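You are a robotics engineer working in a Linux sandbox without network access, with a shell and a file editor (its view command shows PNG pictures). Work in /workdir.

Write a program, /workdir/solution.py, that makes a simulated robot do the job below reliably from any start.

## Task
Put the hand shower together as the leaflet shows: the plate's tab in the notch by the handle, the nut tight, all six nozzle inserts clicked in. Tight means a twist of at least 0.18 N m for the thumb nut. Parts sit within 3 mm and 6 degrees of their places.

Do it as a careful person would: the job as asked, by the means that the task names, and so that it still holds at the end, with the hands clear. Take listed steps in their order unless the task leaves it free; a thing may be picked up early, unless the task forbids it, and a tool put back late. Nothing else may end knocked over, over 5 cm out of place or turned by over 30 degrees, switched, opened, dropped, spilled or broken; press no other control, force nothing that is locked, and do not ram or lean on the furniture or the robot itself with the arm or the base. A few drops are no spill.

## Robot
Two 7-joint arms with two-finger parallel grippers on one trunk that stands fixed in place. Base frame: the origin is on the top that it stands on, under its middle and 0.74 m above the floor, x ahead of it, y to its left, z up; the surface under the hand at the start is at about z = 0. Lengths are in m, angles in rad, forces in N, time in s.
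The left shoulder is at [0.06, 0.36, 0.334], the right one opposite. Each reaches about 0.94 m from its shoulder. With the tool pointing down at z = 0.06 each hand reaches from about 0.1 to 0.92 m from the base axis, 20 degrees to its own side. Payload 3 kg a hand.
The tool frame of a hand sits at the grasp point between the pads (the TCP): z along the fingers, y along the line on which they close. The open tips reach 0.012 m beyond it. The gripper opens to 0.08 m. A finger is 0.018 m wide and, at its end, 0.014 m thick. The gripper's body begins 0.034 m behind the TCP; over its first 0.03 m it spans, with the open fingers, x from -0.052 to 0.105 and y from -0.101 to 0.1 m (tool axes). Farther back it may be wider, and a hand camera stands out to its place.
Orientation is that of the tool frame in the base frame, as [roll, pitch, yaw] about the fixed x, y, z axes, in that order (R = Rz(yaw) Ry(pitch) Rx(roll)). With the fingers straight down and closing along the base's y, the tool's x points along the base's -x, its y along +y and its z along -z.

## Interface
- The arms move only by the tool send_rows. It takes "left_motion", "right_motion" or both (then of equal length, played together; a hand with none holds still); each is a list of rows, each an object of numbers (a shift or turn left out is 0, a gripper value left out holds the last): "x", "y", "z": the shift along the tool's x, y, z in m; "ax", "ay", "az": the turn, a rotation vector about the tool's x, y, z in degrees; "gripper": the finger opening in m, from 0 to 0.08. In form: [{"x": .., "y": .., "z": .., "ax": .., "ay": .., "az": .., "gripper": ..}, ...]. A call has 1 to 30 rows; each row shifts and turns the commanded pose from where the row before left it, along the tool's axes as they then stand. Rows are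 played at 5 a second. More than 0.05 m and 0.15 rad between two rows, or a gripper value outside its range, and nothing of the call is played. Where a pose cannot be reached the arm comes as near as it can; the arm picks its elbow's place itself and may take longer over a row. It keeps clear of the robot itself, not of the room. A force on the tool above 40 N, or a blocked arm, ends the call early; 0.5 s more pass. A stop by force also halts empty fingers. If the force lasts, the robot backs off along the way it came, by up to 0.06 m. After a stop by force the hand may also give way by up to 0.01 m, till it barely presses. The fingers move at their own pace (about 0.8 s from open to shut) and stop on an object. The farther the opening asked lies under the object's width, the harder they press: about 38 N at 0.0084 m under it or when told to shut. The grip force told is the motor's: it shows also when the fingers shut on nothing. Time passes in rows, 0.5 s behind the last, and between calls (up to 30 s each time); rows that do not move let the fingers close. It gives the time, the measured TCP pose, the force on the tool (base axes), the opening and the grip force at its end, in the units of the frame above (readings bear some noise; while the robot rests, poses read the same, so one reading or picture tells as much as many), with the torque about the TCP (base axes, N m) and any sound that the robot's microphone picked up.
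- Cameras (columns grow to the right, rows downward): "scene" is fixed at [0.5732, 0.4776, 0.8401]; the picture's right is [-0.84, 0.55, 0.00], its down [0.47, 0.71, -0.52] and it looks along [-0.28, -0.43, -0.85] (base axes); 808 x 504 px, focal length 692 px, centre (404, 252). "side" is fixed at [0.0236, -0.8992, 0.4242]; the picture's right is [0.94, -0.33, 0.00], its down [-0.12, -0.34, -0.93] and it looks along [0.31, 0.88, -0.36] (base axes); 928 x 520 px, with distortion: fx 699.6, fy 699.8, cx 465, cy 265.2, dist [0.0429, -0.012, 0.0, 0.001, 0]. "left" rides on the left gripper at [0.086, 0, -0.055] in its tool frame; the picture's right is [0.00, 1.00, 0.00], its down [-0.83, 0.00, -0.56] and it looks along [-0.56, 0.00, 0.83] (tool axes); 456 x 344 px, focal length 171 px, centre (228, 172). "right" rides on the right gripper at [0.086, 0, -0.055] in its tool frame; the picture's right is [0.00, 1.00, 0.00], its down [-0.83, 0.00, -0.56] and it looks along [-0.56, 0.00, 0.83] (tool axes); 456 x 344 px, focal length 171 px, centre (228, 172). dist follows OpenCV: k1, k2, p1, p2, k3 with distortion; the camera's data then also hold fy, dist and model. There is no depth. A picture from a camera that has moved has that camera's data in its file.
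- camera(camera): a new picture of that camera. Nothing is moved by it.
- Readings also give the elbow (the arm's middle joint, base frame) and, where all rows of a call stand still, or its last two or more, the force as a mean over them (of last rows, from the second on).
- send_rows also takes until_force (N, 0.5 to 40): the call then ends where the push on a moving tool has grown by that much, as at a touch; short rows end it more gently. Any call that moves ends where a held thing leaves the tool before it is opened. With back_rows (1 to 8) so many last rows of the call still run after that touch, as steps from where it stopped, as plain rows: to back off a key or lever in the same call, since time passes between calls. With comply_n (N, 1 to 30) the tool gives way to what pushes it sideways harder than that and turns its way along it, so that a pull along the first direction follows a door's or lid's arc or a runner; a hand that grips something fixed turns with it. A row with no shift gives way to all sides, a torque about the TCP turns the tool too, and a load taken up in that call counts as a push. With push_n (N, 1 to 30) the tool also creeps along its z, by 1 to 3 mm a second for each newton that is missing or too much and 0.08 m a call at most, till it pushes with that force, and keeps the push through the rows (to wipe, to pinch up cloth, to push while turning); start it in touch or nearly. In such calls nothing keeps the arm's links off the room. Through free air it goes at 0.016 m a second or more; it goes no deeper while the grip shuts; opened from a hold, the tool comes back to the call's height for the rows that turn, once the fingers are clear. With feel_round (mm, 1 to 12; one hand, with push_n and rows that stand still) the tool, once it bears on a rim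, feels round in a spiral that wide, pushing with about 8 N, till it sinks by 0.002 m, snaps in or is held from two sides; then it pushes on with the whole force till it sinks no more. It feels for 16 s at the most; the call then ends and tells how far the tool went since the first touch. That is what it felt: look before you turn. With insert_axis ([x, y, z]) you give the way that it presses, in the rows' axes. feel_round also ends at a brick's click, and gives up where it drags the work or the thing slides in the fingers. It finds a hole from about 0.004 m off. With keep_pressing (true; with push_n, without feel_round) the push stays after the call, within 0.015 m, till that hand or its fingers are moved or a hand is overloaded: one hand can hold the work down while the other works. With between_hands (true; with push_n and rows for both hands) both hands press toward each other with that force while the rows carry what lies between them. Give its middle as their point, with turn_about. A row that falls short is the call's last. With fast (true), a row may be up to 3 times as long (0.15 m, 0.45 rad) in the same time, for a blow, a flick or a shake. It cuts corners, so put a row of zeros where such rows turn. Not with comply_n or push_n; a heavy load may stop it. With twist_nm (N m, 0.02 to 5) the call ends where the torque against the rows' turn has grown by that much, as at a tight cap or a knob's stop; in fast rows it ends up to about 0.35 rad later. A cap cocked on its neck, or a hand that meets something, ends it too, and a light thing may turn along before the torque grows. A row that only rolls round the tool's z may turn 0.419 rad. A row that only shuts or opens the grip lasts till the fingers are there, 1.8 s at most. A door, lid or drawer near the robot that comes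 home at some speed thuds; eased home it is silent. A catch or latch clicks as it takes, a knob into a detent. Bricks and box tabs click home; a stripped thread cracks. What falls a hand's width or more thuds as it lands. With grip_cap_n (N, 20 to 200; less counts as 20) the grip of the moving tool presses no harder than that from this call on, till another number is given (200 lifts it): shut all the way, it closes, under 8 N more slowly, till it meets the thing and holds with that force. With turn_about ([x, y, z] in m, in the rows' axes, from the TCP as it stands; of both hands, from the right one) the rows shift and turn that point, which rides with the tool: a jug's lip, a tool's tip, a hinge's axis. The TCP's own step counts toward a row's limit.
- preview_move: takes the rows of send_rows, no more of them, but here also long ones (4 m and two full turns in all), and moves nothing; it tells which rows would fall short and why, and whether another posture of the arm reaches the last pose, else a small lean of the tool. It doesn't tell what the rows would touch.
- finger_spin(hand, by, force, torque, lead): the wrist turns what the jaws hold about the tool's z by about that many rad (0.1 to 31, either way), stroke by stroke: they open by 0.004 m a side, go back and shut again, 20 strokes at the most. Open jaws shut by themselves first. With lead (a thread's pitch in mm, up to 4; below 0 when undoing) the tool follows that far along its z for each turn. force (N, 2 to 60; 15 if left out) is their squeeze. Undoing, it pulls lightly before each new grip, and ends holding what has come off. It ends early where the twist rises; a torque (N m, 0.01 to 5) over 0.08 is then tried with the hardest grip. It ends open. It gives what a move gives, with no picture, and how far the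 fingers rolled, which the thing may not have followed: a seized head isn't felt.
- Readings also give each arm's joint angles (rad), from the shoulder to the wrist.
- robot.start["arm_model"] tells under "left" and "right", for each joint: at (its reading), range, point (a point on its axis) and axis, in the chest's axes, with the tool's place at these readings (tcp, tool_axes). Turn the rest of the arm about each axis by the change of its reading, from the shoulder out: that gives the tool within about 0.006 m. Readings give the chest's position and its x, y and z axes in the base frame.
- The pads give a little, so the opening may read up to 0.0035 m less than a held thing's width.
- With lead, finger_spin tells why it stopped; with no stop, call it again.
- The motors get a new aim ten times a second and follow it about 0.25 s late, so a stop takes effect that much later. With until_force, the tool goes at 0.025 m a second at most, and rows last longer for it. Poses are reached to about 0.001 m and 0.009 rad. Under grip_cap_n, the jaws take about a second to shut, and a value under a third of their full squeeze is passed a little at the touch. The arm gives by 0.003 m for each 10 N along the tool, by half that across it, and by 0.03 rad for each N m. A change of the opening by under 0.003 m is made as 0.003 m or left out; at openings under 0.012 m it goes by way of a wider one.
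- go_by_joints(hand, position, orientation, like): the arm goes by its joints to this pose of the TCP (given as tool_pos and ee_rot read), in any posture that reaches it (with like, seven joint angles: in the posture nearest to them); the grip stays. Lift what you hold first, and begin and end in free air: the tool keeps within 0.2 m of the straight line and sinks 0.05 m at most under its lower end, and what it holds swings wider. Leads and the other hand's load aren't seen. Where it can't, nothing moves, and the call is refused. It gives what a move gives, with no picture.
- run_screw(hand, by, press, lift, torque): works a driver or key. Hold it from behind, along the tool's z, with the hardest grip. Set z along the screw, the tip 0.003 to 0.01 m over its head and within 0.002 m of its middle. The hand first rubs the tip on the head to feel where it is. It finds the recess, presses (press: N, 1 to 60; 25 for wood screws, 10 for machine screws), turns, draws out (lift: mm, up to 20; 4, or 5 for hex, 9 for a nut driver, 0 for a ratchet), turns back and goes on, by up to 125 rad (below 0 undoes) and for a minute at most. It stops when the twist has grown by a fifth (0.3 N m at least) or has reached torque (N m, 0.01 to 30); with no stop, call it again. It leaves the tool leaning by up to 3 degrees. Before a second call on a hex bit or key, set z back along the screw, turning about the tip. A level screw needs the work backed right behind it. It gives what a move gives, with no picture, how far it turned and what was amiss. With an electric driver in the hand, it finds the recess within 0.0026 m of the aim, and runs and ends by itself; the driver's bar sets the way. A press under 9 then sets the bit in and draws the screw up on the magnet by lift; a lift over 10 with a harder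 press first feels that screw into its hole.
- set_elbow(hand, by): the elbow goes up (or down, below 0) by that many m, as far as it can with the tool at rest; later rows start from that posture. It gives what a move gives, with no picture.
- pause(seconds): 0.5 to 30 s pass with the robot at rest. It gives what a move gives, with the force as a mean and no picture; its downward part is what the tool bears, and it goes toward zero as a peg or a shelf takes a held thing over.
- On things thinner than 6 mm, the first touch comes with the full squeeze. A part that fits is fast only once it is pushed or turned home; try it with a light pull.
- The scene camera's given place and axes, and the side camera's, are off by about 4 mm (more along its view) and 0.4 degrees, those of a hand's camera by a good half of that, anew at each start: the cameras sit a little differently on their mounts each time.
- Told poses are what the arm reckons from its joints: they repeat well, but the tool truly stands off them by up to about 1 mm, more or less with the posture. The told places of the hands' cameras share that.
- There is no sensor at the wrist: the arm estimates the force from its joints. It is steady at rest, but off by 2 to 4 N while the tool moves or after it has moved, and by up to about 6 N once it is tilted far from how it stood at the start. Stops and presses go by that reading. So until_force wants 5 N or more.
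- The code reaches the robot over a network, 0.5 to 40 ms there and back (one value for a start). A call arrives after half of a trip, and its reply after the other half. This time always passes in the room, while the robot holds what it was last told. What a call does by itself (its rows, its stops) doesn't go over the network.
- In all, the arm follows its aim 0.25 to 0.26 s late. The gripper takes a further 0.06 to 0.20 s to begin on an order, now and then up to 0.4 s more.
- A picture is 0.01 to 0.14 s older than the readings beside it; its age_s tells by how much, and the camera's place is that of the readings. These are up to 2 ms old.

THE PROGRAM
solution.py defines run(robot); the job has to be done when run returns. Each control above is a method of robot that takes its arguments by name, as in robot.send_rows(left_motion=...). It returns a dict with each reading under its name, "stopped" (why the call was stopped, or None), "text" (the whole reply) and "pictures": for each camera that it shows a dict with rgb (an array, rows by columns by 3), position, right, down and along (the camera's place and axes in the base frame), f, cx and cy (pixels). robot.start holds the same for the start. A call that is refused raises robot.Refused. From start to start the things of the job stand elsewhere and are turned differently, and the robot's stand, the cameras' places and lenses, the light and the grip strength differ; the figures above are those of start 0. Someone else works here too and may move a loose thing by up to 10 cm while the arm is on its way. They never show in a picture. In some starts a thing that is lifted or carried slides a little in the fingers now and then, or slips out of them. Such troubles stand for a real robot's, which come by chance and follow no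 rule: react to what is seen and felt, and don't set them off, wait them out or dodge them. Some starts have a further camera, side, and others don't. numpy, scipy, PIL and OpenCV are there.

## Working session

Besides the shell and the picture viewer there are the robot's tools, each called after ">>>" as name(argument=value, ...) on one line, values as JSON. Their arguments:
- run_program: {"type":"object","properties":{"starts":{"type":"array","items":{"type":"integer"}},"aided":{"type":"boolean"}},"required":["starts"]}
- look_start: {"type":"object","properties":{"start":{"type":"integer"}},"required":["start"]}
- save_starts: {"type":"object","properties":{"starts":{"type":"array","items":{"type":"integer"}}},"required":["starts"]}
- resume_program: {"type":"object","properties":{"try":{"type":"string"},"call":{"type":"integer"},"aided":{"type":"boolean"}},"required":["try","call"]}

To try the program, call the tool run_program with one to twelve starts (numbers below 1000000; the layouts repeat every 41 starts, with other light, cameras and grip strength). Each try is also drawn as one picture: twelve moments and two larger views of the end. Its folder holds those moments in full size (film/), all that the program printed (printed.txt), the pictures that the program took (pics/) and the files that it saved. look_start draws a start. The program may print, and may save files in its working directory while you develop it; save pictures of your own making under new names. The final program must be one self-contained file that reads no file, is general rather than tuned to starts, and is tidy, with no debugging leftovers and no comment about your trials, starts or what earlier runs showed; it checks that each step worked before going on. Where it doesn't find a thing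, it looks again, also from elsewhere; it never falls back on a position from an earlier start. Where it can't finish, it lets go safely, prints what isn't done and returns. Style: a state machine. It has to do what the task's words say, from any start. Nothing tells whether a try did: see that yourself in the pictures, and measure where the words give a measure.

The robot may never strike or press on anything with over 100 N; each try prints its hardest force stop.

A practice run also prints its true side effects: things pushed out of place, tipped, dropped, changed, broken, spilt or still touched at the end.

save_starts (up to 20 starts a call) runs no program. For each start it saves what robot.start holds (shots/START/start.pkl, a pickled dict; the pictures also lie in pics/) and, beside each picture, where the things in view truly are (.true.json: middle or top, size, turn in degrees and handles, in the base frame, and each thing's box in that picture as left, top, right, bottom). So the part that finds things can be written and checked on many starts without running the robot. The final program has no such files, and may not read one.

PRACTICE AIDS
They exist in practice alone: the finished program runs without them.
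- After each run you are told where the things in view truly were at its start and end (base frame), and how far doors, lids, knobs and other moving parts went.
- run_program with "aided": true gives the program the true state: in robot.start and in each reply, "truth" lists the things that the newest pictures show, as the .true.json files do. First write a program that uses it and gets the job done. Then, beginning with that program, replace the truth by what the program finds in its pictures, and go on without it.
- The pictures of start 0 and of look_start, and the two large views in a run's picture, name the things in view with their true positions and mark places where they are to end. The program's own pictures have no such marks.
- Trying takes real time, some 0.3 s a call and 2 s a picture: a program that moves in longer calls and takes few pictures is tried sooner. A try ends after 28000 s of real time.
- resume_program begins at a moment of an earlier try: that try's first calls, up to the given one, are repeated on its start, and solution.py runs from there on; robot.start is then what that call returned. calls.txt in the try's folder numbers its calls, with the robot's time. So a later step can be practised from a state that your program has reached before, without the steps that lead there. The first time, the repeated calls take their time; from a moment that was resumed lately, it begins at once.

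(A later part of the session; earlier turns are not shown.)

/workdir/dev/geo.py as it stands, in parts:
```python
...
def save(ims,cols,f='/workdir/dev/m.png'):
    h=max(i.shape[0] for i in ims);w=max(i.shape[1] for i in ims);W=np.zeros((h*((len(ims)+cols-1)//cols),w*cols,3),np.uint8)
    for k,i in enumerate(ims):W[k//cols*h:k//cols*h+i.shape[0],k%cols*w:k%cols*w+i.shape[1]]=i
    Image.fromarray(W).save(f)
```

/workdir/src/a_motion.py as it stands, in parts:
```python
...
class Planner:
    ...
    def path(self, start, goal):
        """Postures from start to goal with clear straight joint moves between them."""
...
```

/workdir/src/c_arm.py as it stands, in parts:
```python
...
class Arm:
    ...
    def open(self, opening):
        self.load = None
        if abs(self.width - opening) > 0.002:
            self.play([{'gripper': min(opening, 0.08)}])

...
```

```bash
cd /workdir; cat src/d_job.py
```

```text
# ----------------------------------------------------------------------------------------- job

HEADINGS = np.radians(np.arange(0, 360, 15))
LEANS = np.radians([10, 18, 25, 30])
WORK_SPOT = np.array([0.29, 0.11, 0.0])     # both arms reach the head and its handle here
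PARKING = {'left': np.array([0.31, 0.44, 0.32]), 'right': np.array([0.28, -0.58, 0.30])}
SURVEY_SPOTS = {'left': [(0.27, 0.22), (0.27, 0.02), (0.27, -0.18)],
                'right': [(0.30, -0.25), (0.30, -0.45), (0.15, -0.56)]}
APPROACH = 0.075
NUT_PITCH, NUT_TURNS = 0.00125, 6
NUT_TORQUE = 0.3


def raised(pose, height):
    return pose[0] + height * UP, pose[1]


def backed(pose, distance):
    return pose[0] - distance * pose[1][:, 2], pose[1]


def grasp_pose(part, point, heading, lean=0.0):
    """The tool pose that holds a part standing at point, with the fingertips just off its base."""
    tips = 0.012 * (np.cos(lean) - 1) + 0.009 * abs(np.sin(lean))
    return point + (part.hold + tips) * UP - 0.016 * np.sin(lean) * ray(heading), pointing_down(heading, lean)


def view_pose(point, heading, height, lean=0.0):
    """The tool pose at this height whose camera has point well clear of the fingers and their load."""
    axes = pointing_down(heading, lean)
    camera = at_height(point, height + 0.055) + 0.15 * (height + 0.055 - point[2]) * ray(heading)
    return camera - axes @ CAMERA, axes


class Job:
    """The state machine. Each state is a method that returns the next state, or raises a Setback."""

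    MOST_SETBACKS = 7

    def __init__(self, robot):
        readings = dict(robot.start)
        self.left, self.right = Arm(robot, 'left', readings), Arm(robot, 'right', readings)
        self.to_fit = [DISC, ROTOR, PLATE, RING, NUT] + [INSERT] * 6
        self.places = {}            # where each loose part was last seen
        self.inserts = []           # the same for the inserts
        self.head = None            # the axis of the body's head, and its handle's direction
        self.leaflet = None
        self.empty_holes = list(HOLE_ANGLES)
        self.in_hand = None         # the load's place in the tool frame
        self.setbacks = 0
        self.random = np.random.default_rng(0)

    def run(self):
        state = self.start
        while state:
            try:
                state = state()
            except Setback as setback:
                print(f'{state.__name__}: {setback}')
                self.setbacks += 1
                state = self.recover(state) if self.setbacks <= self.MOST_SETBACKS else self.give_up()

    @property
    def part(self):
        return self.to_fit[0]

    @property
    def arm(self):
        """The arm that fits the present part."""
        return self.right if self.part is INSERT else self.left

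    @property
    def head_shape(self):
        return BODY_SHAPE if PLATE in self.to_fit else HEAD_SHAPE

    # -- states

    def start(self):
        for arm in (self.left, self.right):
            point, axes = arm.pose
            height = max(point[2], 0.32)
            arm.move((at_height(point, height), axes), 0.005)
            arm.move((np.array([min(point[0], 0.36), point[1], height]), axes), 0.005)
        self.park(self.right)
        return self.survey_left

    def survey_left(self):
        self.survey(self.left, [DISC, ROTOR, PLATE, RING])
        if not self.head:
            raise Setback('the shower body is not in sight')
        return self.calibrate_left

    def calibrate_left(self):
        self.search(self.left, PLATE)
        self.places[PLATE] = self.calibrate(self.left, PLATE.shape, self.places.pop(PLATE))
        return self.pick

    def pick(self):
        arm, part = self.arm, self.part
        self.search(arm, part)
        grasps = self.upright_grasps(arm, part)
        if not grasps:
            return self.bring_out
        self.take(arm, part, grasps)
        return self.click_in if part is INSERT else self.put_on_stud

    def bring_out(self):
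        """Move a part that can't be taken from straight above to where it can."""
        self.relocate(self.arm, self.part, WORK_SPOT)
        return self.pick

    def put_on_stud(self):
        arm, part = self.arm, self.part
        seat = self.line_up(arm, part, lambda: self.head.point)
        if part is NUT:
            seat = raised(seat, 0.007)
        arm.feel(raised(seat, -0.003), 8)
        if arm.pose[0][2] > seat[0][2] + 0.0025:
            arm.play([{}] * 3, push_n=8, feel_round=3)
        if arm.pose[0][2] > seat[0][2] + 0.0025:
            raise Setback(f'the {part.name} does not go down')
        if part is NUT:
            return self.screw_down
        self.let_go(arm, part.width + 0.008)
        return self.check

    def check(self):
        """Look whether the present part sits where it belongs."""
        arm, part = self.arm, self.part
        self.go_and_look(arm, self.head.point, 0.13)
        if not self.is_seated(arm.look(), part):
            self.places.pop(part, None)
            return self.pick
        print(f'{part.name} fitted')
        self.to_fit.pop(0)
        self.setbacks = 0
        if part is INSERT:
            self.empty_holes.pop(0)
        if not self.to_fit:
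            return self.finish
        return {RING: self.slide_body, NUT: self.change_hands}.get(part, self.pick)

    def slide_body(self):
        arm = self.left
        self.find_head(arm)
        spot = WORK_SPOT - (0.09 * np.cos(self.head.yaw), 0, 0)
        if apart(self.head.point, spot) < 0.035:
            self.park(arm)
            return self.calibrate_right

        def route(heading):
            grip, end = (grasp_pose(RING, at_height(point, RING.seat + 0.001), heading)
                         for point in (self.head.point, spot))
            return [view_pose(self.head.point, heading, 0.13), raised(grip, 0.04), grip, end, raised(end, APPROACH)]

        arm.open(RING.width + 0.02)
        self.prepare(arm, leave_out='head')
        heading = self.enter(arm, route, HEADINGS)
        self.see_head(arm.look())
        _, above, grip, end, _ = route(heading)
        arm.move(above, 0.001)
        if arm.feel(grip) or not arm.shut(RING.width):
            raise Setback('no grip on the spray ring')
        arm.play(arm.rows_to([end], 0.008))
        self.head = Place(at_height(arm.pose[0], 0), self.head.yaw)
        self.let_go(arm, RING.width + 0.02)
        return self.slide_body

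    def calibrate_right(self):
        self.head = self.calibrate(self.right, HEAD_SHAPE, self.head)
        return self.survey_right

    def survey_right(self):
        self.survey(self.right, [NUT, INSERT])
        return self.hand_over_nut

    def hand_over_nut(self):
        self.relocate(self.right, NUT, self.head.point + (0.02, 0.13, 0))
        return self.hold_handle

    def hold_handle(self):
        arm = self.right
        self.find_head(arm)
        along = self.head.yaw

        def route(choice):
            side, lean = choice
            grip = (at_height(self.head.point + 0.165 * ray(along), 0.022),
                    pointing_down(along + side * np.pi, lean if side else -lean))
            return [raised(grip, 0.065), grip]

        arm.open(0.055)
        self.prepare(arm, leave_out='head', also=[Post(self.head.point, 0.125, 0.085, 0.4)])
        grip = route(self.enter(arm, route, [(side, lean) for side in (0, 1) for lean in (0.45, 0.52, 0.6, 0.9, 1.0)]))[1]
        if arm.feel(grip) or not arm.shut(HANDLE_WIDTH):
            raise Setback('no grip on the handle')
        return self.pick

    def screw_down(self):
        """Turn the nut stroke by stroke in a light grip, till it bears the twist of a firm one."""
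        arm, turns = self.left, 0.0
        arm.load = None
        start = arm.pose
        while turns < NUT_TURNS + 3:
            if not arm.shut(NUT.width, 20):
                raise Setback('the thumb nut is not on the stud')
            sink = NUT_PITCH / 15 if arm.pose[0][2] > NUT.seat + NUT.hold + 0.0015 else 0
            resisted = arm.play([{'az': 24, 'z': sink}] * 6, twist_nm=0.2)['stopped']
            turns += self.regrip(arm, start)
            if resisted or turns > NUT_TURNS:
                arm.shut(NUT.width, 30)
                if arm.play([{'az': 2}] * 20, twist_nm=NUT_TORQUE)['stopped']:
                    print('turns', turns)
                    self.let_go(arm, NUT.width + 0.02)
                    return self.check
                turns += self.regrip(arm, start)
        raise Setback('the thumb nut does not get tight')

    def regrip(self, arm, start):
        """Open and roll back to the start of a stroke; gives how many turns that is."""
        angle = gap(start, arm.pose)[1]
        arm.play([{'gripper': NUT.width + 0.009}] + [{'az': -np.degrees(angle) / 7}] * 7)
        return angle / (2 * np.pi)

    def change_hands(self):
        self.park(self.left)
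        self.let_go(self.right, 0.055)
        return self.pick

    def click_in(self):
        arm = self.right
        seat = self.line_up(arm, INSERT, lambda: self.hole(self.empty_holes[0]))
        arm.feel(raised(seat, -0.002), 8)
        if arm.pose[0][2] > seat[0][2] + 0.004:
            raise Setback('the insert does not enter its hole')
        reply = arm.play([{}] * 8, push_n=25)
        print(reply['text'])
        if 'snap' not in reply['text']:
            raise Setback('the insert did not click')
        self.let_go(arm, INSERT.width + 0.009)
        return self.check

    def finish(self):
        self.park(self.right)
        print('The hand shower is put together.')

    def recover(self, state):
        """Get the hand that was at work into free air, and choose the state to go on with."""
        arm = self.arm if state in (self.pick, self.bring_out, self.put_on_stud, self.click_in, self.check,
                                    self.screw_down, self.survey_left, self.calibrate_left,
                                    self.slide_body) else self.right
        if arm.pose[0][2] < 0.09:
            if not arm.load:
                arm.open(arm.width + 0.01)
            arm.move(backed(arm.pose, 0.06))
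        if state in (self.put_on_stud, self.click_in) and not arm.load:
            return self.check
        return state

    def give_up(self):
        print('Not done:', ', '.join(part.name for part in self.to_fit))

    # -- moving

    def prepare(self, arm, leave_out=None, also=()):
        """Tell an arm's planner what is in the way now."""
        obstacles = FIXTURES + [leaflet_box(self.leaflet)] + list(also)
        obstacles += [Post(place.point, part.radius, 0, place.point[2] + part.height)
                      for part, place in self.places.items() if part is not leave_out]
        if leave_out is not INSERT:
            obstacles += [Post(place.point, 0.033, 0, 0.023) for place in self.inserts]
        if self.head and leave_out != 'head':
            point, yaw = self.head
            obstacles += [Post(point, 0.056, 0, 0.035 if PLATE in self.to_fit else 0.05), Post(point, 0.017, 0, 0.06),
                          Box(at_height(point + 0.13 * ray(yaw), 0.016), (0.075, 0.014, 0.016), turn(2, yaw))]
        other = self.right if arm is self.left else self.left
        centres, radii = other.planner.balls(other.q[None])
        arm.planner.obstacles, arm.planner.other_arm = obstacles, (centres[0], radii)
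        arm.planner.opening, arm.planner.load_radius = arm.width, arm.load.radius if arm.load else 0

    def ranked(self, arm, route, choices):
        """(cost, choice, first posture) for the choices whose route the arm can follow."""
        found = arm.planner.rank([route(choice) for choice in choices], arm.q)
        return [(cost, choices[k], q) for k, (cost, q) in found.items()]

    def enter(self, arm, route, choices=None, options=None):
        """Travel to the start of the easiest route; after setbacks, others get their turn."""
        options = options or self.ranked(arm, route, choices)
        chance = self.random.uniform(0, 0.5 * self.setbacks, len(options))
        for k in np.argsort([option[0] for option in options] + chance)[:4]:
            _, choice, q = options[k]
            first, *rest = route(choice)
            try:
                arm.travel(first, q)
            except OutOfReach:
                continue
            if not rest or arm.reaches(rest):
                return choice
        raise OutOfReach(f'the {arm.hand} arm finds no way there')

    def park(self, arm):
        self.prepare(arm)
        self.enter(arm, lambda heading: [(PARKING[arm.hand], pointing_down(heading))], HEADINGS)

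    def let_go(self, arm, opening):
        arm.open(opening)
        arm.move(backed(arm.pose, APPROACH), 0.005)

    def upright_grasps(self, arm, part):
        """The ways to take a part from straight above. The plate has to end with its tab at the handle."""
        place = self.place_of(part)
        arm.open(part.width + 0.02)
        self.prepare(arm, leave_out=part)
        grasps = self.ranked(arm, self.grasp_route(part, place), [(heading, 0.0) for heading in HEADINGS])
        if part is not PLATE or not grasps:
            return grasps
        self.prepare(arm, leave_out='head')
        turned = [heading + self.head.yaw - place.yaw for _, (heading, _), _ in grasps]
        onward = arm.planner.rank([self.fit_route(part, self.head.point)(heading) for heading in turned], arm.q)
        return [(grasps[k][0] + cost, *grasps[k][1:]) for k, (cost, _) in onward.items()]

    def grasp_route(self, part, place):
        def route(choice):
            grasp = grasp_pose(part, place.point, *choice)
            return [backed(grasp, APPROACH), grasp]
        return route

    def fit_route(self, part, point):
        def route(heading):
            seat = grasp_pose(part, at_height(point, part.seat), heading)
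            poses = [view_pose(self.head.point, heading, 0.15), raised(seat, 0.065 - part.seat), seat]
            if part is NUT:
                poses += [(seat[0], pointing_down(heading + swing)) for swing in (0.5, -0.6, -1.8, -3.0)]
            return poses
        return route

    def take(self, arm, part, grasps):
        """Grasp a part after a close look at it, and lift it."""
        expected = self.place_of(part)
        self.prepare(arm, leave_out=part)
        choice = self.enter(arm, self.grasp_route(part, expected), options=grasps)
        place = sight(arm.look(), part.shape, expected, 0.02)
        self.forget(part)
        if not place:
            raise Setback(f'the {part.name} is no longer there')
        self.remember(part, place)
        if apart(place.point, expected.point) > 0.012:
            raise Setback(f'the {part.name} has moved')
        entry, grasp = self.grasp_route(part, place)(choice)
        arm.move(backed(grasp, 0.04), 0.0006)
        if arm.feel(grasp) or gap(arm.pose, grasp)[0] > 0.003:
            raise Setback(f'the fingers do not get round the {part.name}')
        point, axes = arm.pose
        if not arm.shut(part.width):
            raise Setback(f'no grip on the {part.name}')
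        self.forget(part)
        arm.load = part
        self.in_hand = Place((place.point - point) @ axes * (1, 0, 1), place.yaw - choice[0])
        arm.move(entry, 0.005)
        return choice

    def relocate(self, arm, part, near):
        """Move a part to a free spot near this point, leaning the hand as far as that takes."""
        self.search(arm, part)
        arm.open(part.width + 0.02)
        self.prepare(arm, leave_out=part)
        for lean in [0.0, *LEANS]:
            grasps = self.ranked(arm, self.grasp_route(part, self.place_of(part)),
                                 [(heading, side * lean) for heading in HEADINGS for side in (1, -1)])
            if grasps:
                break
        else:
            raise OutOfReach(f'the {part.name} is out of reach')
        _, lean = self.take(arm, part, grasps)
        self.prepare(arm)
        spots = near + np.mgrid[-0.1:0.11:0.02, -0.2:0.21:0.02, :1].reshape(3, -1).T
        room = np.min([obstacle.distance(spots + 0.005 * UP) for obstacle in arm.planner.obstacles], axis=0)
        spot = spots[np.argmax(np.minimum(room, part.radius + 0.07) - 0.1 * np.linalg.norm(spots - near, axis=1))]
        route = self.grasp_route(part, Place(spot, 0))
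        choice = self.enter(arm, route, [(heading, lean) for heading in HEADINGS])
        entry, down = route(choice)
        arm.move(raised(down, 0.02))
        arm.feel(raised(down, -0.001), 6)
        self.let_go(arm, part.width + 0.02)
        self.remember(part, Place(spot, choice[0] + self.in_hand.yaw))

    def line_up(self, arm, part, target):
        """Bring the load just over its seat after a look at both; gives the tool's pose at the seat."""
        if part is PLATE:
            headings = [self.head.yaw - self.in_hand.yaw]
        elif part is INSERT:
            outward = self.head.yaw + self.empty_holes[0]
            headings = [outward, outward + np.pi]
        else:
            headings = HEADINGS
        self.prepare(arm, leave_out='head')
        heading = self.enter(arm, self.fit_route(part, target()), headings)
        view, yaw_before = arm.look(), self.head.yaw
        self.see_head(view)
        point, axes = arm.pose
        expected = Place(point + axes @ self.in_hand.point, heading + self.in_hand.yaw)
        held = sight_in_hand(view, part, expected) or expected
        self.in_hand = Place((held.point - point) @ axes, held.yaw - heading)
        heading = self.head.yaw - self.in_hand.yaw if part is PLATE else heading + self.head.yaw - yaw_before
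        axes = pointing_down(heading)
        seat = at_height(target(), part.seat) - axes @ self.in_hand.point, axes
        arm.move(raised(seat, 0.065 - part.seat))
        arm.move(raised(seat, part.entry + 0.003 - part.seat), 0.0003)
        return seat

    # -- looking

    def place_of(self, part):
        return self.inserts[0] if part is INSERT else self.places[part]

    def remember(self, part, place):
        if part is INSERT:
            self.inserts = [place] + [old for old in self.inserts if apart(old.point, place.point) > 0.015]
        else:
            self.places[part] = place

    def forget(self, part):
        if part is INSERT:
            self.inserts.pop(0)
        else:
            del self.places[part]

    def knows(self, part):
        return bool(self.inserts) if part is INSERT else part in self.places

    def hole(self, angle):
        return self.head.point + HOLE_CIRCLE * ray(self.head.yaw + angle)

    def go_and_look(self, arm, point, height, headings=HEADINGS):
        self.prepare(arm)
        self.enter(arm, lambda heading: [view_pose(point, heading, height)], headings)

    def survey(self, arm, parts, enough=lambda: False):
        """Look over this arm's side of the table, each time from other directions."""
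        arm.open(0.08)
        views = []
        for spot in SURVEY_SPOTS[arm.hand]:
            across = np.pi / 2 + self.random.uniform(-0.4, 0.4) * self.setbacks
            try:
                self.go_and_look(arm, at_height(spot, 0), 0.22, across + np.array([0, np.pi, 0.4, np.pi - 0.4]))
            except OutOfReach:
                continue
            views.append(arm.look())
            for part in parts:
                for place in scan(views, part.shape, 6 if part is INSERT else 1):
                    self.remember(part, place)
            if enough():
                break
        if arm is self.left and not enough():
            self.head = next(iter(scan(views, self.head_shape)), self.head)
            self.leaflet = find_leaflet(views) or self.leaflet

    def search(self, arm, part):
        if not self.knows(part):
            self.survey(arm, [part], lambda: self.knows(part))
        if not self.knows(part):
            raise Setback(f'the {part.name} is not in sight')

    def see_head(self, view):
        """Measure the head anew; if it has moved, plans made for its old place are void."""
        before = self.head
        self.head = sight(view, self.head_shape, before, 0.12) or before
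        if self.head is before:
            raise Setback('the shower head is not where it was')
        if apart(self.head.point, before.point) > 0.015 or abs(wrap(self.head.yaw - before.yaw)) > 0.3:
            raise Setback('the shower head has moved')

    def find_head(self, arm):
        self.go_and_look(arm, self.head.point, 0.16)
        self.head = sight(arm.look(), self.head_shape, self.head, 0.12) or self.head

    def is_seated(self, view, part):
        head = sight(view, HEAD_SHAPE if part is PLATE else self.head_shape, self.head, 0.03)
        if not head:
            return False
        self.head = head
        point = self.hole(self.empty_holes[0]) if part is INSERT else head.point
        seen = sight(view, part.shape, Place(at_height(point, part.seat), head.yaw), 0.004)
        return bool(seen)

    def calibrate(self, arm, shape, place):
        """Find how the camera sits on the hand from views all round the face plate; gives its place."""
        arm.open(0.08)
        views = []
        for heading, height in ((np.pi, 0.16), (1.0, 0.09), (np.pi, 0.06), (-1.0, 0.09)):
            self.go_and_look(arm, place.point, height + shape.top, heading + np.array([0, -0.3, 0.3, -0.6, 0.6]))
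            views.append(arm.look())
            place = sight(views[-1], shape, place, 0.03)
            if not place:
                raise Setback('the face plate is no longer there')
        arm.mount, place = fit_mount(views, shape, place)
        return place


def run(robot):
    Job(robot).run()
```

```bash
cd /workdir; cat dev/geo.py; cat dev/t2.py; cat dev/sum2.py; cat dev/mont.py; cat dev/fake.py; nproc; free -g
```

```text
import numpy as np,pickle,cv2
from scipy.spatial.transform import Rotation as Rot
from scipy.ndimage import map_coordinates,gaussian_filter
from scipy.optimize import least_squares
from PIL import Image
np.set_printoptions(precision=3,suppress=True,linewidth=200)
def load(run): return {s['name']:s for s in pickle.load(open(f'/workdir/runs/{run}/x_shots.pkl','rb'))}
def cam(s,cal=np.zeros(6)):
    p=s['pic'];R=np.array([p['right'],p['down'],p['along']]).T
    R=Rot.from_matrix(R).as_matrix()
    return p['position']+R@cal[:3]*1e-3,R@Rot.from_rotvec(np.radians(cal[3:6])).as_matrix(),p['f']*(1+(cal[6] if len(cal)>6 else 0)),np.array([p['cx'],p['cy']])-0.5
def proj(c,X):
    Y=(X-c[0])@c[1];return Y[...,:2]/Y[...,2:]*c[2]+c[3]
def back(c,uv,z):
    d=c[1]@np.append((np.array(uv)-c[3])/c[2],1);return c[0]+d*(z-c[0][2])/d[2]
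def circ(x,y,z,r,a): return np.stack([x+r*np.cos(a),y+r*np.sin(a),z+0*a],-1)
def ortho(s,cal,xy,z,half,res):
    g=np.arange(-half,half,res);X,Y=np.meshgrid(xy[0]+g,xy[1]-g)
    uv=proj(cam(s,cal),np.stack([X,Y,z+0*X],-1)).astype(np.float32)
    return cv2.remap(s['pic']['rgb'],uv[...,0],uv[...,1],cv2.INTER_CUBIC)
def edges(s,c,X,N,sign,w=2.5,ch=None):
    img=s['pic']['rgb'].astype(float)@(np.ones(3)/3 if ch is None else np.array(ch,float))
    u=proj(c,X);T=np.cross([0,0,1],N);t=proj(c,X+1e-4*T)-u;n=np.stack([t[:,1],-t[:,0]],1);n/=np.linalg.norm(n,axis=1)[:,None]
    n*=np.sign(np.sum(n*(proj(c,X+1e-4*N)-u),1))[:,None]
    k=np.arange(-w,w+.01,.1);P=u[:,None]+k[None,:,None]*n[:,None]
    f=lambda P:map_coordinates(img,[P[...,1],P[...,0]],order=3,mode='nearest')
    g=(f(P+.5*n[:,None])-f(P-.5*n[:,None]))*sign
    i=g.argmax(1);return u+k[i][:,None]*n,n,g.max(1)
def zoom(s,cal,centre,circles,half=60,sc=7):
    c=cam(s,cal);u=proj(c,np.array(centre)).round().astype(int)
    M=np.array([[sc,0,-(u[0]-half)*sc],[0,sc,-(u[1]-half)*sc]],float)
    im=cv2.warpAffine(s['pic']['rgb'],M,(2*half*sc,2*half*sc),flags=cv2.INTER_CUBIC)
    im=(255*(im/255.)**0.75).astype(np.uint8)
    for C in circles:
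        for p in proj(c,circ(*C,np.linspace(0,2*np.pi,37))):
            cv2.circle(im,tuple(((p-(u-half))*sc).round().astype(int).tolist()),1,(255,0,0),-1)
    return im
def save(ims,cols,f='/workdir/dev/m.png'):
    h=max(i.shape[0] for i in ims);w=max(i.shape[1] for i in ims);W=np.zeros((h*((len(ims)+cols-1)//cols),w*cols,3),np.uint8)
    for k,i in enumerate(ims):W[k//cols*h:k//cols*h+i.shape[0],k%cols*w:k%cols*w+i.shape[1]]=i
    Image.fromarray(W).save(f)
from geo import *
S=load('007_start1')
V=[S[k] for k in S if k.startswith('plate')]+[S[k] for k in ('sv0','sv1','sv2','cab0')]
a=np.linspace(0,2*np.pi,24,endpoint=False)
# x: cal6, cx,cy,z,yaw,hole circle, hole r, R, zb, rb, rbore
x=np.r_[np.zeros(6),352,-22,7,-70,38,6.5,56,19,14,4.5]
def model(x):
    cx,cy,z,yaw,hc,hr,R,zb,rb,bore=x[6:];out=[]
    for k in range(6):
        t=np.radians(yaw+30+60*k);out.append(((cx+hc*np.cos(t))/1e3,(cy+hc*np.sin(t))/1e3,z/1e3,hr/1e3,1))
    out.append((cx/1e3,cy/1e3,z/1e3,R/1e3,-1));out.append((cx/1e3,cy/1e3,zb/1e3,bore/1e3,1));out.append((cx/1e3,cy/1e3,zb/1e3,rb/1e3,-1))
    return out
N=np.stack([np.cos(a),np.sin(a),0*a],1)
for it,w in enumerate((4,3,2,1.5,1.2,1.2)):
    obs=[]
    for s in V:
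        c=cam(s,x[:6])
        for k,m in enumerate(model(x)):
            u,n,g=edges(s,c,circ(*m[:4],a),N,m[4],w);obs.append((s,k,u,n,g>6))
    def res(x):
        M=model(x);return np.concatenate([np.full(30,x[13]-19),x[:3]/2.3*.3,x[3:6]/.25*.3]+[(np.sum((proj(cam(s,x[:6]),circ(*M[k][:4],a))-u)*n,1))[ok] for s,k,u,n,ok in obs])
    r=least_squares(res,x,loss='soft_l1',f_scale=w/8);x=r.x;print(x,np.median(np.abs(r.fun)))
np.save('cal_left1.npy',x[:6])
save([zoom(s,x[:6],[.352,-.022,.01],[m[:4] for m in model(x)],85,5) for s in V[:1]+V[4:7]],2)

for s in V:
    o=[q for q in obs if q[0] is s];M=model(x)
    A=np.concatenate([n[ok] for _,k,u,n,ok in o]);b=np.concatenate([np.sum((proj(cam(s,x[:6]),circ(*M[k][:4],a))-u)*n,1)[ok] for _,k,u,n,ok in o]);m=np.abs(b)<.8
    print(s['name'],np.linalg.lstsq(A[m],b[m],rcond=None)[0],s['pic']['age_s'],s['last']['left_tool_pos'],s['pic']['position'])
import json,pickle,glob,numpy as np
def truth(s):
    th={}
    for f in glob.glob(f'/workdir/shots/{s}/pics/*.true.json'):
        for t in json.load(open(f))['things']:
            th[(t['name'],tuple(t['centre']))]=t
    return list(th.values())
if __name__=='__main__':
  for s in range(41):
    d=pickle.load(open(f'shots/{s}/start.pkl','rb'))
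    am=d['arm_model']
    T={t['name']:t for t in truth(s)}
    b=T['shower body'];y=np.radians(b['yaw']);head=np.array(b['centre'][:2])-0.073*np.array([np.cos(y),np.sin(y)])
    R=np.array([.06,-.36]);L=np.array([.06,.36])
    n=np.array(T['thumb nut']['centre'][:2])
    f=lambda k:np.round(np.linalg.norm(np.array(T[k]['centre'][:2])-L),2) if k in T else None
    print(s,am['right']['point'][0],am['left']['point'][0],'head',head.round(3),'dR',np.linalg.norm(head-R).round(3),'dL',np.linalg.norm(head-L).round(3),'nut dR',np.linalg.norm(n-R).round(3),'az',np.degrees(np.arctan2(*(n-R)[::-1])).round(),'L:',[f(k) for k in('flow disc','rotor','face plate','spray ring')],'plate-body yaw',T['face plate']['yaw']-b['yaw'])
import sys
from PIL import Image, ImageDraw
# usage: mont.py out cols scale [rot] files...
out,cols,sc,rot=sys.argv[1],int(sys.argv[2]),float(sys.argv[3]),int(sys.argv[4])
ims=[Image.open(f).convert('RGB') for f in sys.argv[5:]]
ims=[i.rotate(rot,expand=True) for i in ims]
ims=[i.resize((int(i.width*sc),int(i.height*sc)),Image.BICUBIC) for i in ims]
w=max(i.width for i in ims);h=max(i.height for i in ims)
W=Image.new('RGB',(w*cols,h*((len(ims)+cols-1)//cols)))
for k,i in enumerate(ims):
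    ImageDraw.Draw(i).text((3,3),sys.argv[5+k].split('/')[-1],fill=(255,255,0))
    W.paste(i,((k%cols)*w,(k//cols)*h))
W.save(out)
# kinematic stand-in for the robot, to exercise planning and the state machine offline
import sys,time,io,contextlib,traceback;sys.path.insert(0,'/workdir/dev')
from sum2 import truth
import pickle,numpy as np
def build():
    G={}
    exec(compile(''.join(open(f'/workdir/src/{f}.py').read() for f in ('a_motion','b_stub','c_arm','d_job')),'sol','exec'),G);return G
class Fake:
    class Refused(Exception):pass
    def __init__(s,G,n):
        s.G=G;d=pickle.load(open(f'/workdir/shots/{n}/start.pkl','rb'));s.start=d
        s.T=[dict(t) for t in truth(n)]
        if not any(t['name']=='flow disc' for t in s.T): s.T.append(dict(name='flow disc',centre=[.13,-.05,.005],yaw=0,tilt=0,foot_top_z=[0,.009]))
        ins=[t for t in s.T if t['name']=='nozzle insert']
        if len(ins)<6:
            s.T=[t for t in s.T if t not in ins];x=min(t['centre'][0] for t in ins) if ins else .349;y=max(t['centre'][1] for t in ins) if ins else -.3
            s.T+=[dict(name='nozzle insert',centre=[x+.052*i,y-.055*j,.015],yaw=0,tilt=0,foot_top_z=[.006,.023]) for i in(0,1) for j in(0,1,2)]
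        s.P={h:G['Planner'](h,d['arm_model'][h]) for h in('left','right')}
        s.q={h:np.array(d[h+'_joint angles'])*G['JOINT_SIGNS'][h] for h in s.P};s.w={h:.08 for h in s.P};s.held={h:None for h in s.P};s.t=0;s.calls=0;s.pics=0
    def reply(s,text='',stopped=None):
        r=dict(t=round(s.t,1),text=text,stopped=stopped);s.calls+=1
        for h in s.P:
            p,R=s.P[h].tool_pose(s.q[h]);r[h+'_tool_pos']=p;r[h+'_ee_rot']=s.G['Rotation'].from_matrix(R).as_euler('xyz');r[h+'_width']=s.w[h];r[h+'_joint angles']=s.q[h]*s.G['JOINT_SIGNS'][h];r[h+'_force']=[0,0,0]
        return r
    def setq(s,h,q):
        p0,R0=s.P[h].tool_pose(s.q[h]);s.q[h]=q;p,R=s.P[h].tool_pose(q);t=s.held[h]
        if t and not(t['name']=='thumb nut' and t.get('on')):
            group=[t]
            if t['name']=='spray ring' and t.get('on'): group=[u for u in s.T if u.get('on') or u['name']=='shower body']
            for u in group:
                c0=np.array(u['centre']);c=p+R@R0.T@(c0-p0) if len(group)==1 else c0+(p-p0)*[1,1,0];u['centre']=c;u['foot_top_z']=[z+c[2]-c0[2] for z in u['foot_top_z']]
                if len(group)==1:D=R@R0.T;u['yaw']+=np.degrees(np.arctan2(D[1,0],D[0,0]))
    def send_rows(s,left_motion=None,right_motion=None,until_force=None,push_n=None,twist_nm=None,**k):
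        G=s.G;h='left' if left_motion else 'right';p,R=s.P[h].tool_pose(s.q[h]);s.t+=1
        for r in left_motion or right_motion:
            s.t+=.2;p=p+R@[r.get(a,0) for a in'xyz'];R=R@G['Rotation'].from_rotvec([r.get(a,0) for a in('ax','ay','az')],degrees=True).as_matrix()
            q,m=G['follow'](s.P[h].shoulder,s.q[h][None],p[None],R[None]);s.setq(h,np.clip(q[0],*s.P[h].limits.T))
            if 'gripper' in r:
                s.t+=1
                if r['gripper']>0:
                    s.w[h]=r['gripper']
                    if s.held[h] and s.held[h]['centre'][2]>.012 and s.held[h]['foot_top_z'][0]>.008:s.held[h]['on']=True
                    s.held[h]=None
                else:
                    c=[t for t in s.T if np.hypot(*(np.array(t['centre'])-p)[:2])<.012 and abs(t['centre'][2]-p[2])<.02 and not(t.get('on') and t['name'] not in('spray ring','thumb nut'))];c.sort(key=lambda t:-t['centre'][2])
                    if c:s.held[h]=c[0];s.w[h]={p.name:p.width for p in(G[k] for k in('DISC','ROTOR','PLATE','RING','NUT','INSERT'))}[c[0]['name']]
                    else:s.w[h]=.026 if h=='right' else 0
        return s.reply('heard: snap' if push_n else '','twist' if twist_nm==.3 else None)
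    def go_by_joints(s,hand,position,orientation,like):
        G=s.G;q,m=G['follow'](s.P[hand].shoulder,(np.array(like)*G['JOINT_SIGNS'][hand])[None],np.array([position]),G['Rotation'].from_euler('xyz',orientation).as_matrix()[None])
        s.t+=1+np.abs(q[0]-s.q[hand]).max()/.75;s.setq(hand,q[0]);return s.reply()
    def preview_move(s,**k):return dict(text='every row is in reach')
    def finger_spin(s,hand,**k):
        s.held[hand]['on']=True;s.held[hand]=None;s.t+=170;s.w[hand]=.042;r=s.reply('',"the twist rose");r['fingers rolled']=30;return r
    def camera(s,camera):
        s.G['TRUTH'][:]=[dict(t) for t in s.T];s.pics+=1;return dict(pictures={camera:None},truth=s.G['TRUTH'])
if __name__=='__main__':
    G=build()
    for n in map(int,sys.argv[1:]):
        r=Fake(G,n);out=io.StringIO();t=time.time()
        with contextlib.redirect_stdout(out):
            try:G['run'](r)
            except Exception:traceback.print_exc(file=out)
        L=[l for l in out.getvalue().split('\n') if l and 'fitted' not in l and 'snap' not in l]
        print(n,f'cpu {time.time()-t:.0f} sim {r.t:.0f} calls {r.calls} pics {r.pics}',L,flush=True)
2
               total        used        free      shared  buff/cache   available
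Mem:               3           0           3           0           0           3
Swap:              0           0           0
```

```bash
cd /workdir; cat > dev/logs.py <<'EOF'
import pickle
def load(run):
    out=[]
    with open(f'/workdir/runs/{run}/x_log.pkl','rb') as f:
        while True:
            try: out.append(pickle.load(f))
            except EOFError: break
    return out
EOF
python3 - <<'EOF'
import sys; sys.path.insert(0,'dev')
from logs import load
import numpy as np
np.set_printoptions(precision=3,suppress=True)
L=load('022_start0')
for e in L:
    print(e['n'],e['hand'],e['stack'][:3],e['load'],e['part'],e['pose'][0],round(e['width'],3))
print(L[0]['pic'].keys()); print(L[3]['truth'][:3])
EOF
```

```text
0 left ['survey', 'survey_left', 'g'] None flow disc [0.287 0.179 0.22 ] 0.08
1 left ['survey', 'survey_left', 'g'] None flow disc [ 0.271 -0.025  0.22 ] 0.08
2 left ['survey', 'survey_left', 'g'] None flow disc [ 0.287 -0.222  0.22 ] 0.08
3 left ['calibrate', 'calibrate_left', 'g'] None flow disc [0.388 0.151 0.17 ] 0.08
4 left ['calibrate', 'calibrate_left', 'g'] None flow disc [0.346 0.117 0.099] 0.08
5 left ['calibrate', 'calibrate_left', 'g'] None flow disc [0.4   0.142 0.07 ] 0.08
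6 left ['calibrate', 'calibrate_left', 'g'] None flow disc [0.311 0.233 0.1  ] 0.08
7 left ['take', 'pick', 'g'] None flow disc [0.197 0.117 0.089] 0.073
8 left ['line_up', 'put_on_stud', 'g'] flow disc flow disc [ 0.108 -0.038  0.15 ] 0.053
9 left ['check', 'g', 'run'] None flow disc [ 0.132 -0.074  0.13 ] 0.061
10 left ['take', 'relocate', 'bring_out'] None rotor [0.099 0.191 0.089] 0.047
11 left ['take', 'pick', 'g'] None rotor [0.29  0.05  0.089] 0.047
12 left ['line_up', 'put_on_stud', 'g'] rotor rotor [ 0.107 -0.038  0.15 ] 0.026
13 left ['check', 'g', 'run'] None rotor [ 0.133 -0.075  0.13 ] 0.035
14 left ['take', 'pick', 'g'] None face plate [0.344 0.18  0.098] 0.049
15 left ['line_up', 'put_on_stud', 'g'] face plate face plate [ 0.106 -0.035  0.15 ] 0.028
16 left ['check', 'g', 'run'] None face plate [ 0.132 -0.074  0.13 ] 0.036
17 left ['take', 'pick', 'g'] None spray ring [0.336 0.31  0.089] 0.06
18 left ['line_up', 'put_on_stud', 'g'] spray ring spray ring [ 0.108 -0.038  0.15 ] 0.04
19 left ['check', 'g', 'run'] None spray ring [ 0.132 -0.075  0.13 ] 0.048
20 left ['find_head', 'slide_body', 'g'] None thumb nut [ 0.122 -0.061  0.16 ] 0.048
21 left ['slide_body', 'g', 'run'] None thumb nut [ 0.105 -0.008  0.13 ] 0.06
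22 left ['find_head', 'slide_body', 'g'] None thumb nut [0.23  0.064 0.16 ] 0.06
23 left ['slide_body', 'g', 'run'] None thumb nut [0.228 0.058 0.13 ] 0.06
24 left ['find_head', 'slide_body', 'g'] None thumb nut [0.303 0.064 0.16 ] 0.06
25 left ['slide_body', 'g', 'run'] None thumb nut [0.299 0.059 0.13 ] 0.06
26 left ['find_head', 'slide_body', 'g'] None thumb nut [0.338 0.063 0.16 ] 0.06
27 right ['calibrate', 'calibrate_right', 'g'] None thumb nut [0.403 0.137 0.201] 0.08
28 right ['calibrate', 'calibrate_right', 'g'] None thumb nut [0.31  0.088 0.13 ] 0.08
29 right ['calibrate', 'calibrate_right', 'g'] None thumb nut [0.415 0.147 0.1  ] 0.08
30 right ['calibrate', 'calibrate_right', 'g'] None thumb nut [0.365 0.169 0.13 ] 0.08
31 right ['survey', 'survey_right', 'g'] None thumb nut [ 0.317 -0.209  0.22 ] 0.08
32 right ['survey', 'survey_right', 'g'] None thumb nut [ 0.317 -0.492  0.22 ] 0.08
33 right ['survey', 'survey_right', 'g'] None thumb nut [ 0.167 -0.601  0.22 ] 0.08
34 right ['take', 'relocate', 'hand_over_nut'] None thumb nut [ 0.255 -0.373  0.089] 0.053
35 right ['find_head', 'hold_handle', 'g'] None thumb nut [0.35  0.163 0.16 ] 0.053
36 left ['take', 'pick', 'g'] None thumb nut [0.383 0.261 0.088] 0.053
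37 left ['line_up', 'put_on_stud', 'g'] thumb nut thumb nut [0.402 0.071 0.15 ] 0.033
38 left ['check', 'g', 'run'] None thumb nut [0.392 0.062 0.13 ] 0.053
39 right ['take', 'pick', 'g'] None nozzle insert [ 0.401 -0.335  0.102] 0.039
40 right ['line_up', 'click_in', 'g'] nozzle insert nozzle insert [0.39 0.16 0.15] 0.017
41 right ['check', 'g', 'run'] None nozzle insert [0.378 0.168 0.129] 0.027
42 right ['take', 'pick', 'g'] None nozzle insert [ 0.402 -0.28   0.103] 0.038
43 right ['line_up', 'click_in', 'g'] nozzle insert nozzle insert [0.333 0.159 0.149] 0.017
44 right ['check', 'g', 'run'] None nozzle insert [0.322 0.154 0.13 ] 0.028
45 right ['take', 'pick', 'g'] None nozzle insert [ 0.401 -0.226  0.103] 0.038
46 right ['line_up', 'click_in', 'g'] nozzle insert nozzle insert [0.42  0.119 0.15 ] 0.017
47 right ['line_up', 'click_in', 'g'] nozzle insert nozzle insert [0.42  0.119 0.149] 0.018
48 right ['check', 'g', 'run'] None nozzle insert [0.434 0.131 0.129] 0.027
49 right ['take', 'pick', 'g'] None nozzle insert [ 0.349 -0.335  0.102] 0.038
50 right ['line_up', 'click_in', 'g'] nozzle insert nozzle insert [0.401 0.166 0.15 ] 0.017
51 right ['check', 'g', 'run'] None nozzle insert [0.407 0.167 0.13 ] 0.027
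52 right ['take', 'pick', 'g'] None nozzle insert [ 0.349 -0.28   0.102] 0.038
53 right ['line_up', 'click_in', 'g'] nozzle insert nozzle insert [0.347 0.162 0.15 ] 0.017
54 right ['check', 'g', 'run'] None nozzle insert [0.35  0.168 0.13 ] 0.027
55 right ['take', 'pick', 'g'] None nozzle insert [ 0.349 -0.226  0.103] 0.038
56 right ['line_up', 'click_in', 'g'] nozzle insert nozzle insert [0.325 0.115 0.15 ] 0.017
57 right ['check', 'g', 'run'] None nozzle insert [0.322 0.119 0.13 ] 0.027
dict_keys(['position', 'right', 'down', 'along', 'f', 'cx', 'cy', 'age_s', 'rgb'])
[{'name': 'shower body', 'centre': [0.19, -0.091, 0.028], 'size': [0.258, 0.112, 0.056], 'yaw': -67.0, 'tilt': 0, 'foot_top_z': [0.0, 0.057]}, {'name': 'flow disc', 'centre': [0.197, 0.118, 0.005], 'size': [0.054, 0.054, 0.009], 'yaw': -68.0, 'tilt': 0, 'foot_top_z': [0.0, 0.009]}, {'name': 'rotor', 'centre': [0.099, 0.207, 0.006], 'size': [0.028, 0.028, 0.012], 'yaw': -75.0, 'tilt': 0, 'foot_top_z': [0.0, 0.012]}]
```

```bash
cd /workdir; python3 - <<'EOF'
import sys; sys.path.insert(0,'dev')
from logs import load
from geo import save
import numpy as np, cv2
L=load('022_start0')
ims=[]
for n in (0,1,2,3,7,8,12,15,18,19,32,34,37,38,39,43):
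    im=L[n]['pic']['rgb'].copy(); cv2.putText(im,str(n),(5,20),0,0.7,(255,255,0),2); ims.append(im)
save(ims,4)
EOF
```

```text
(no output)
```

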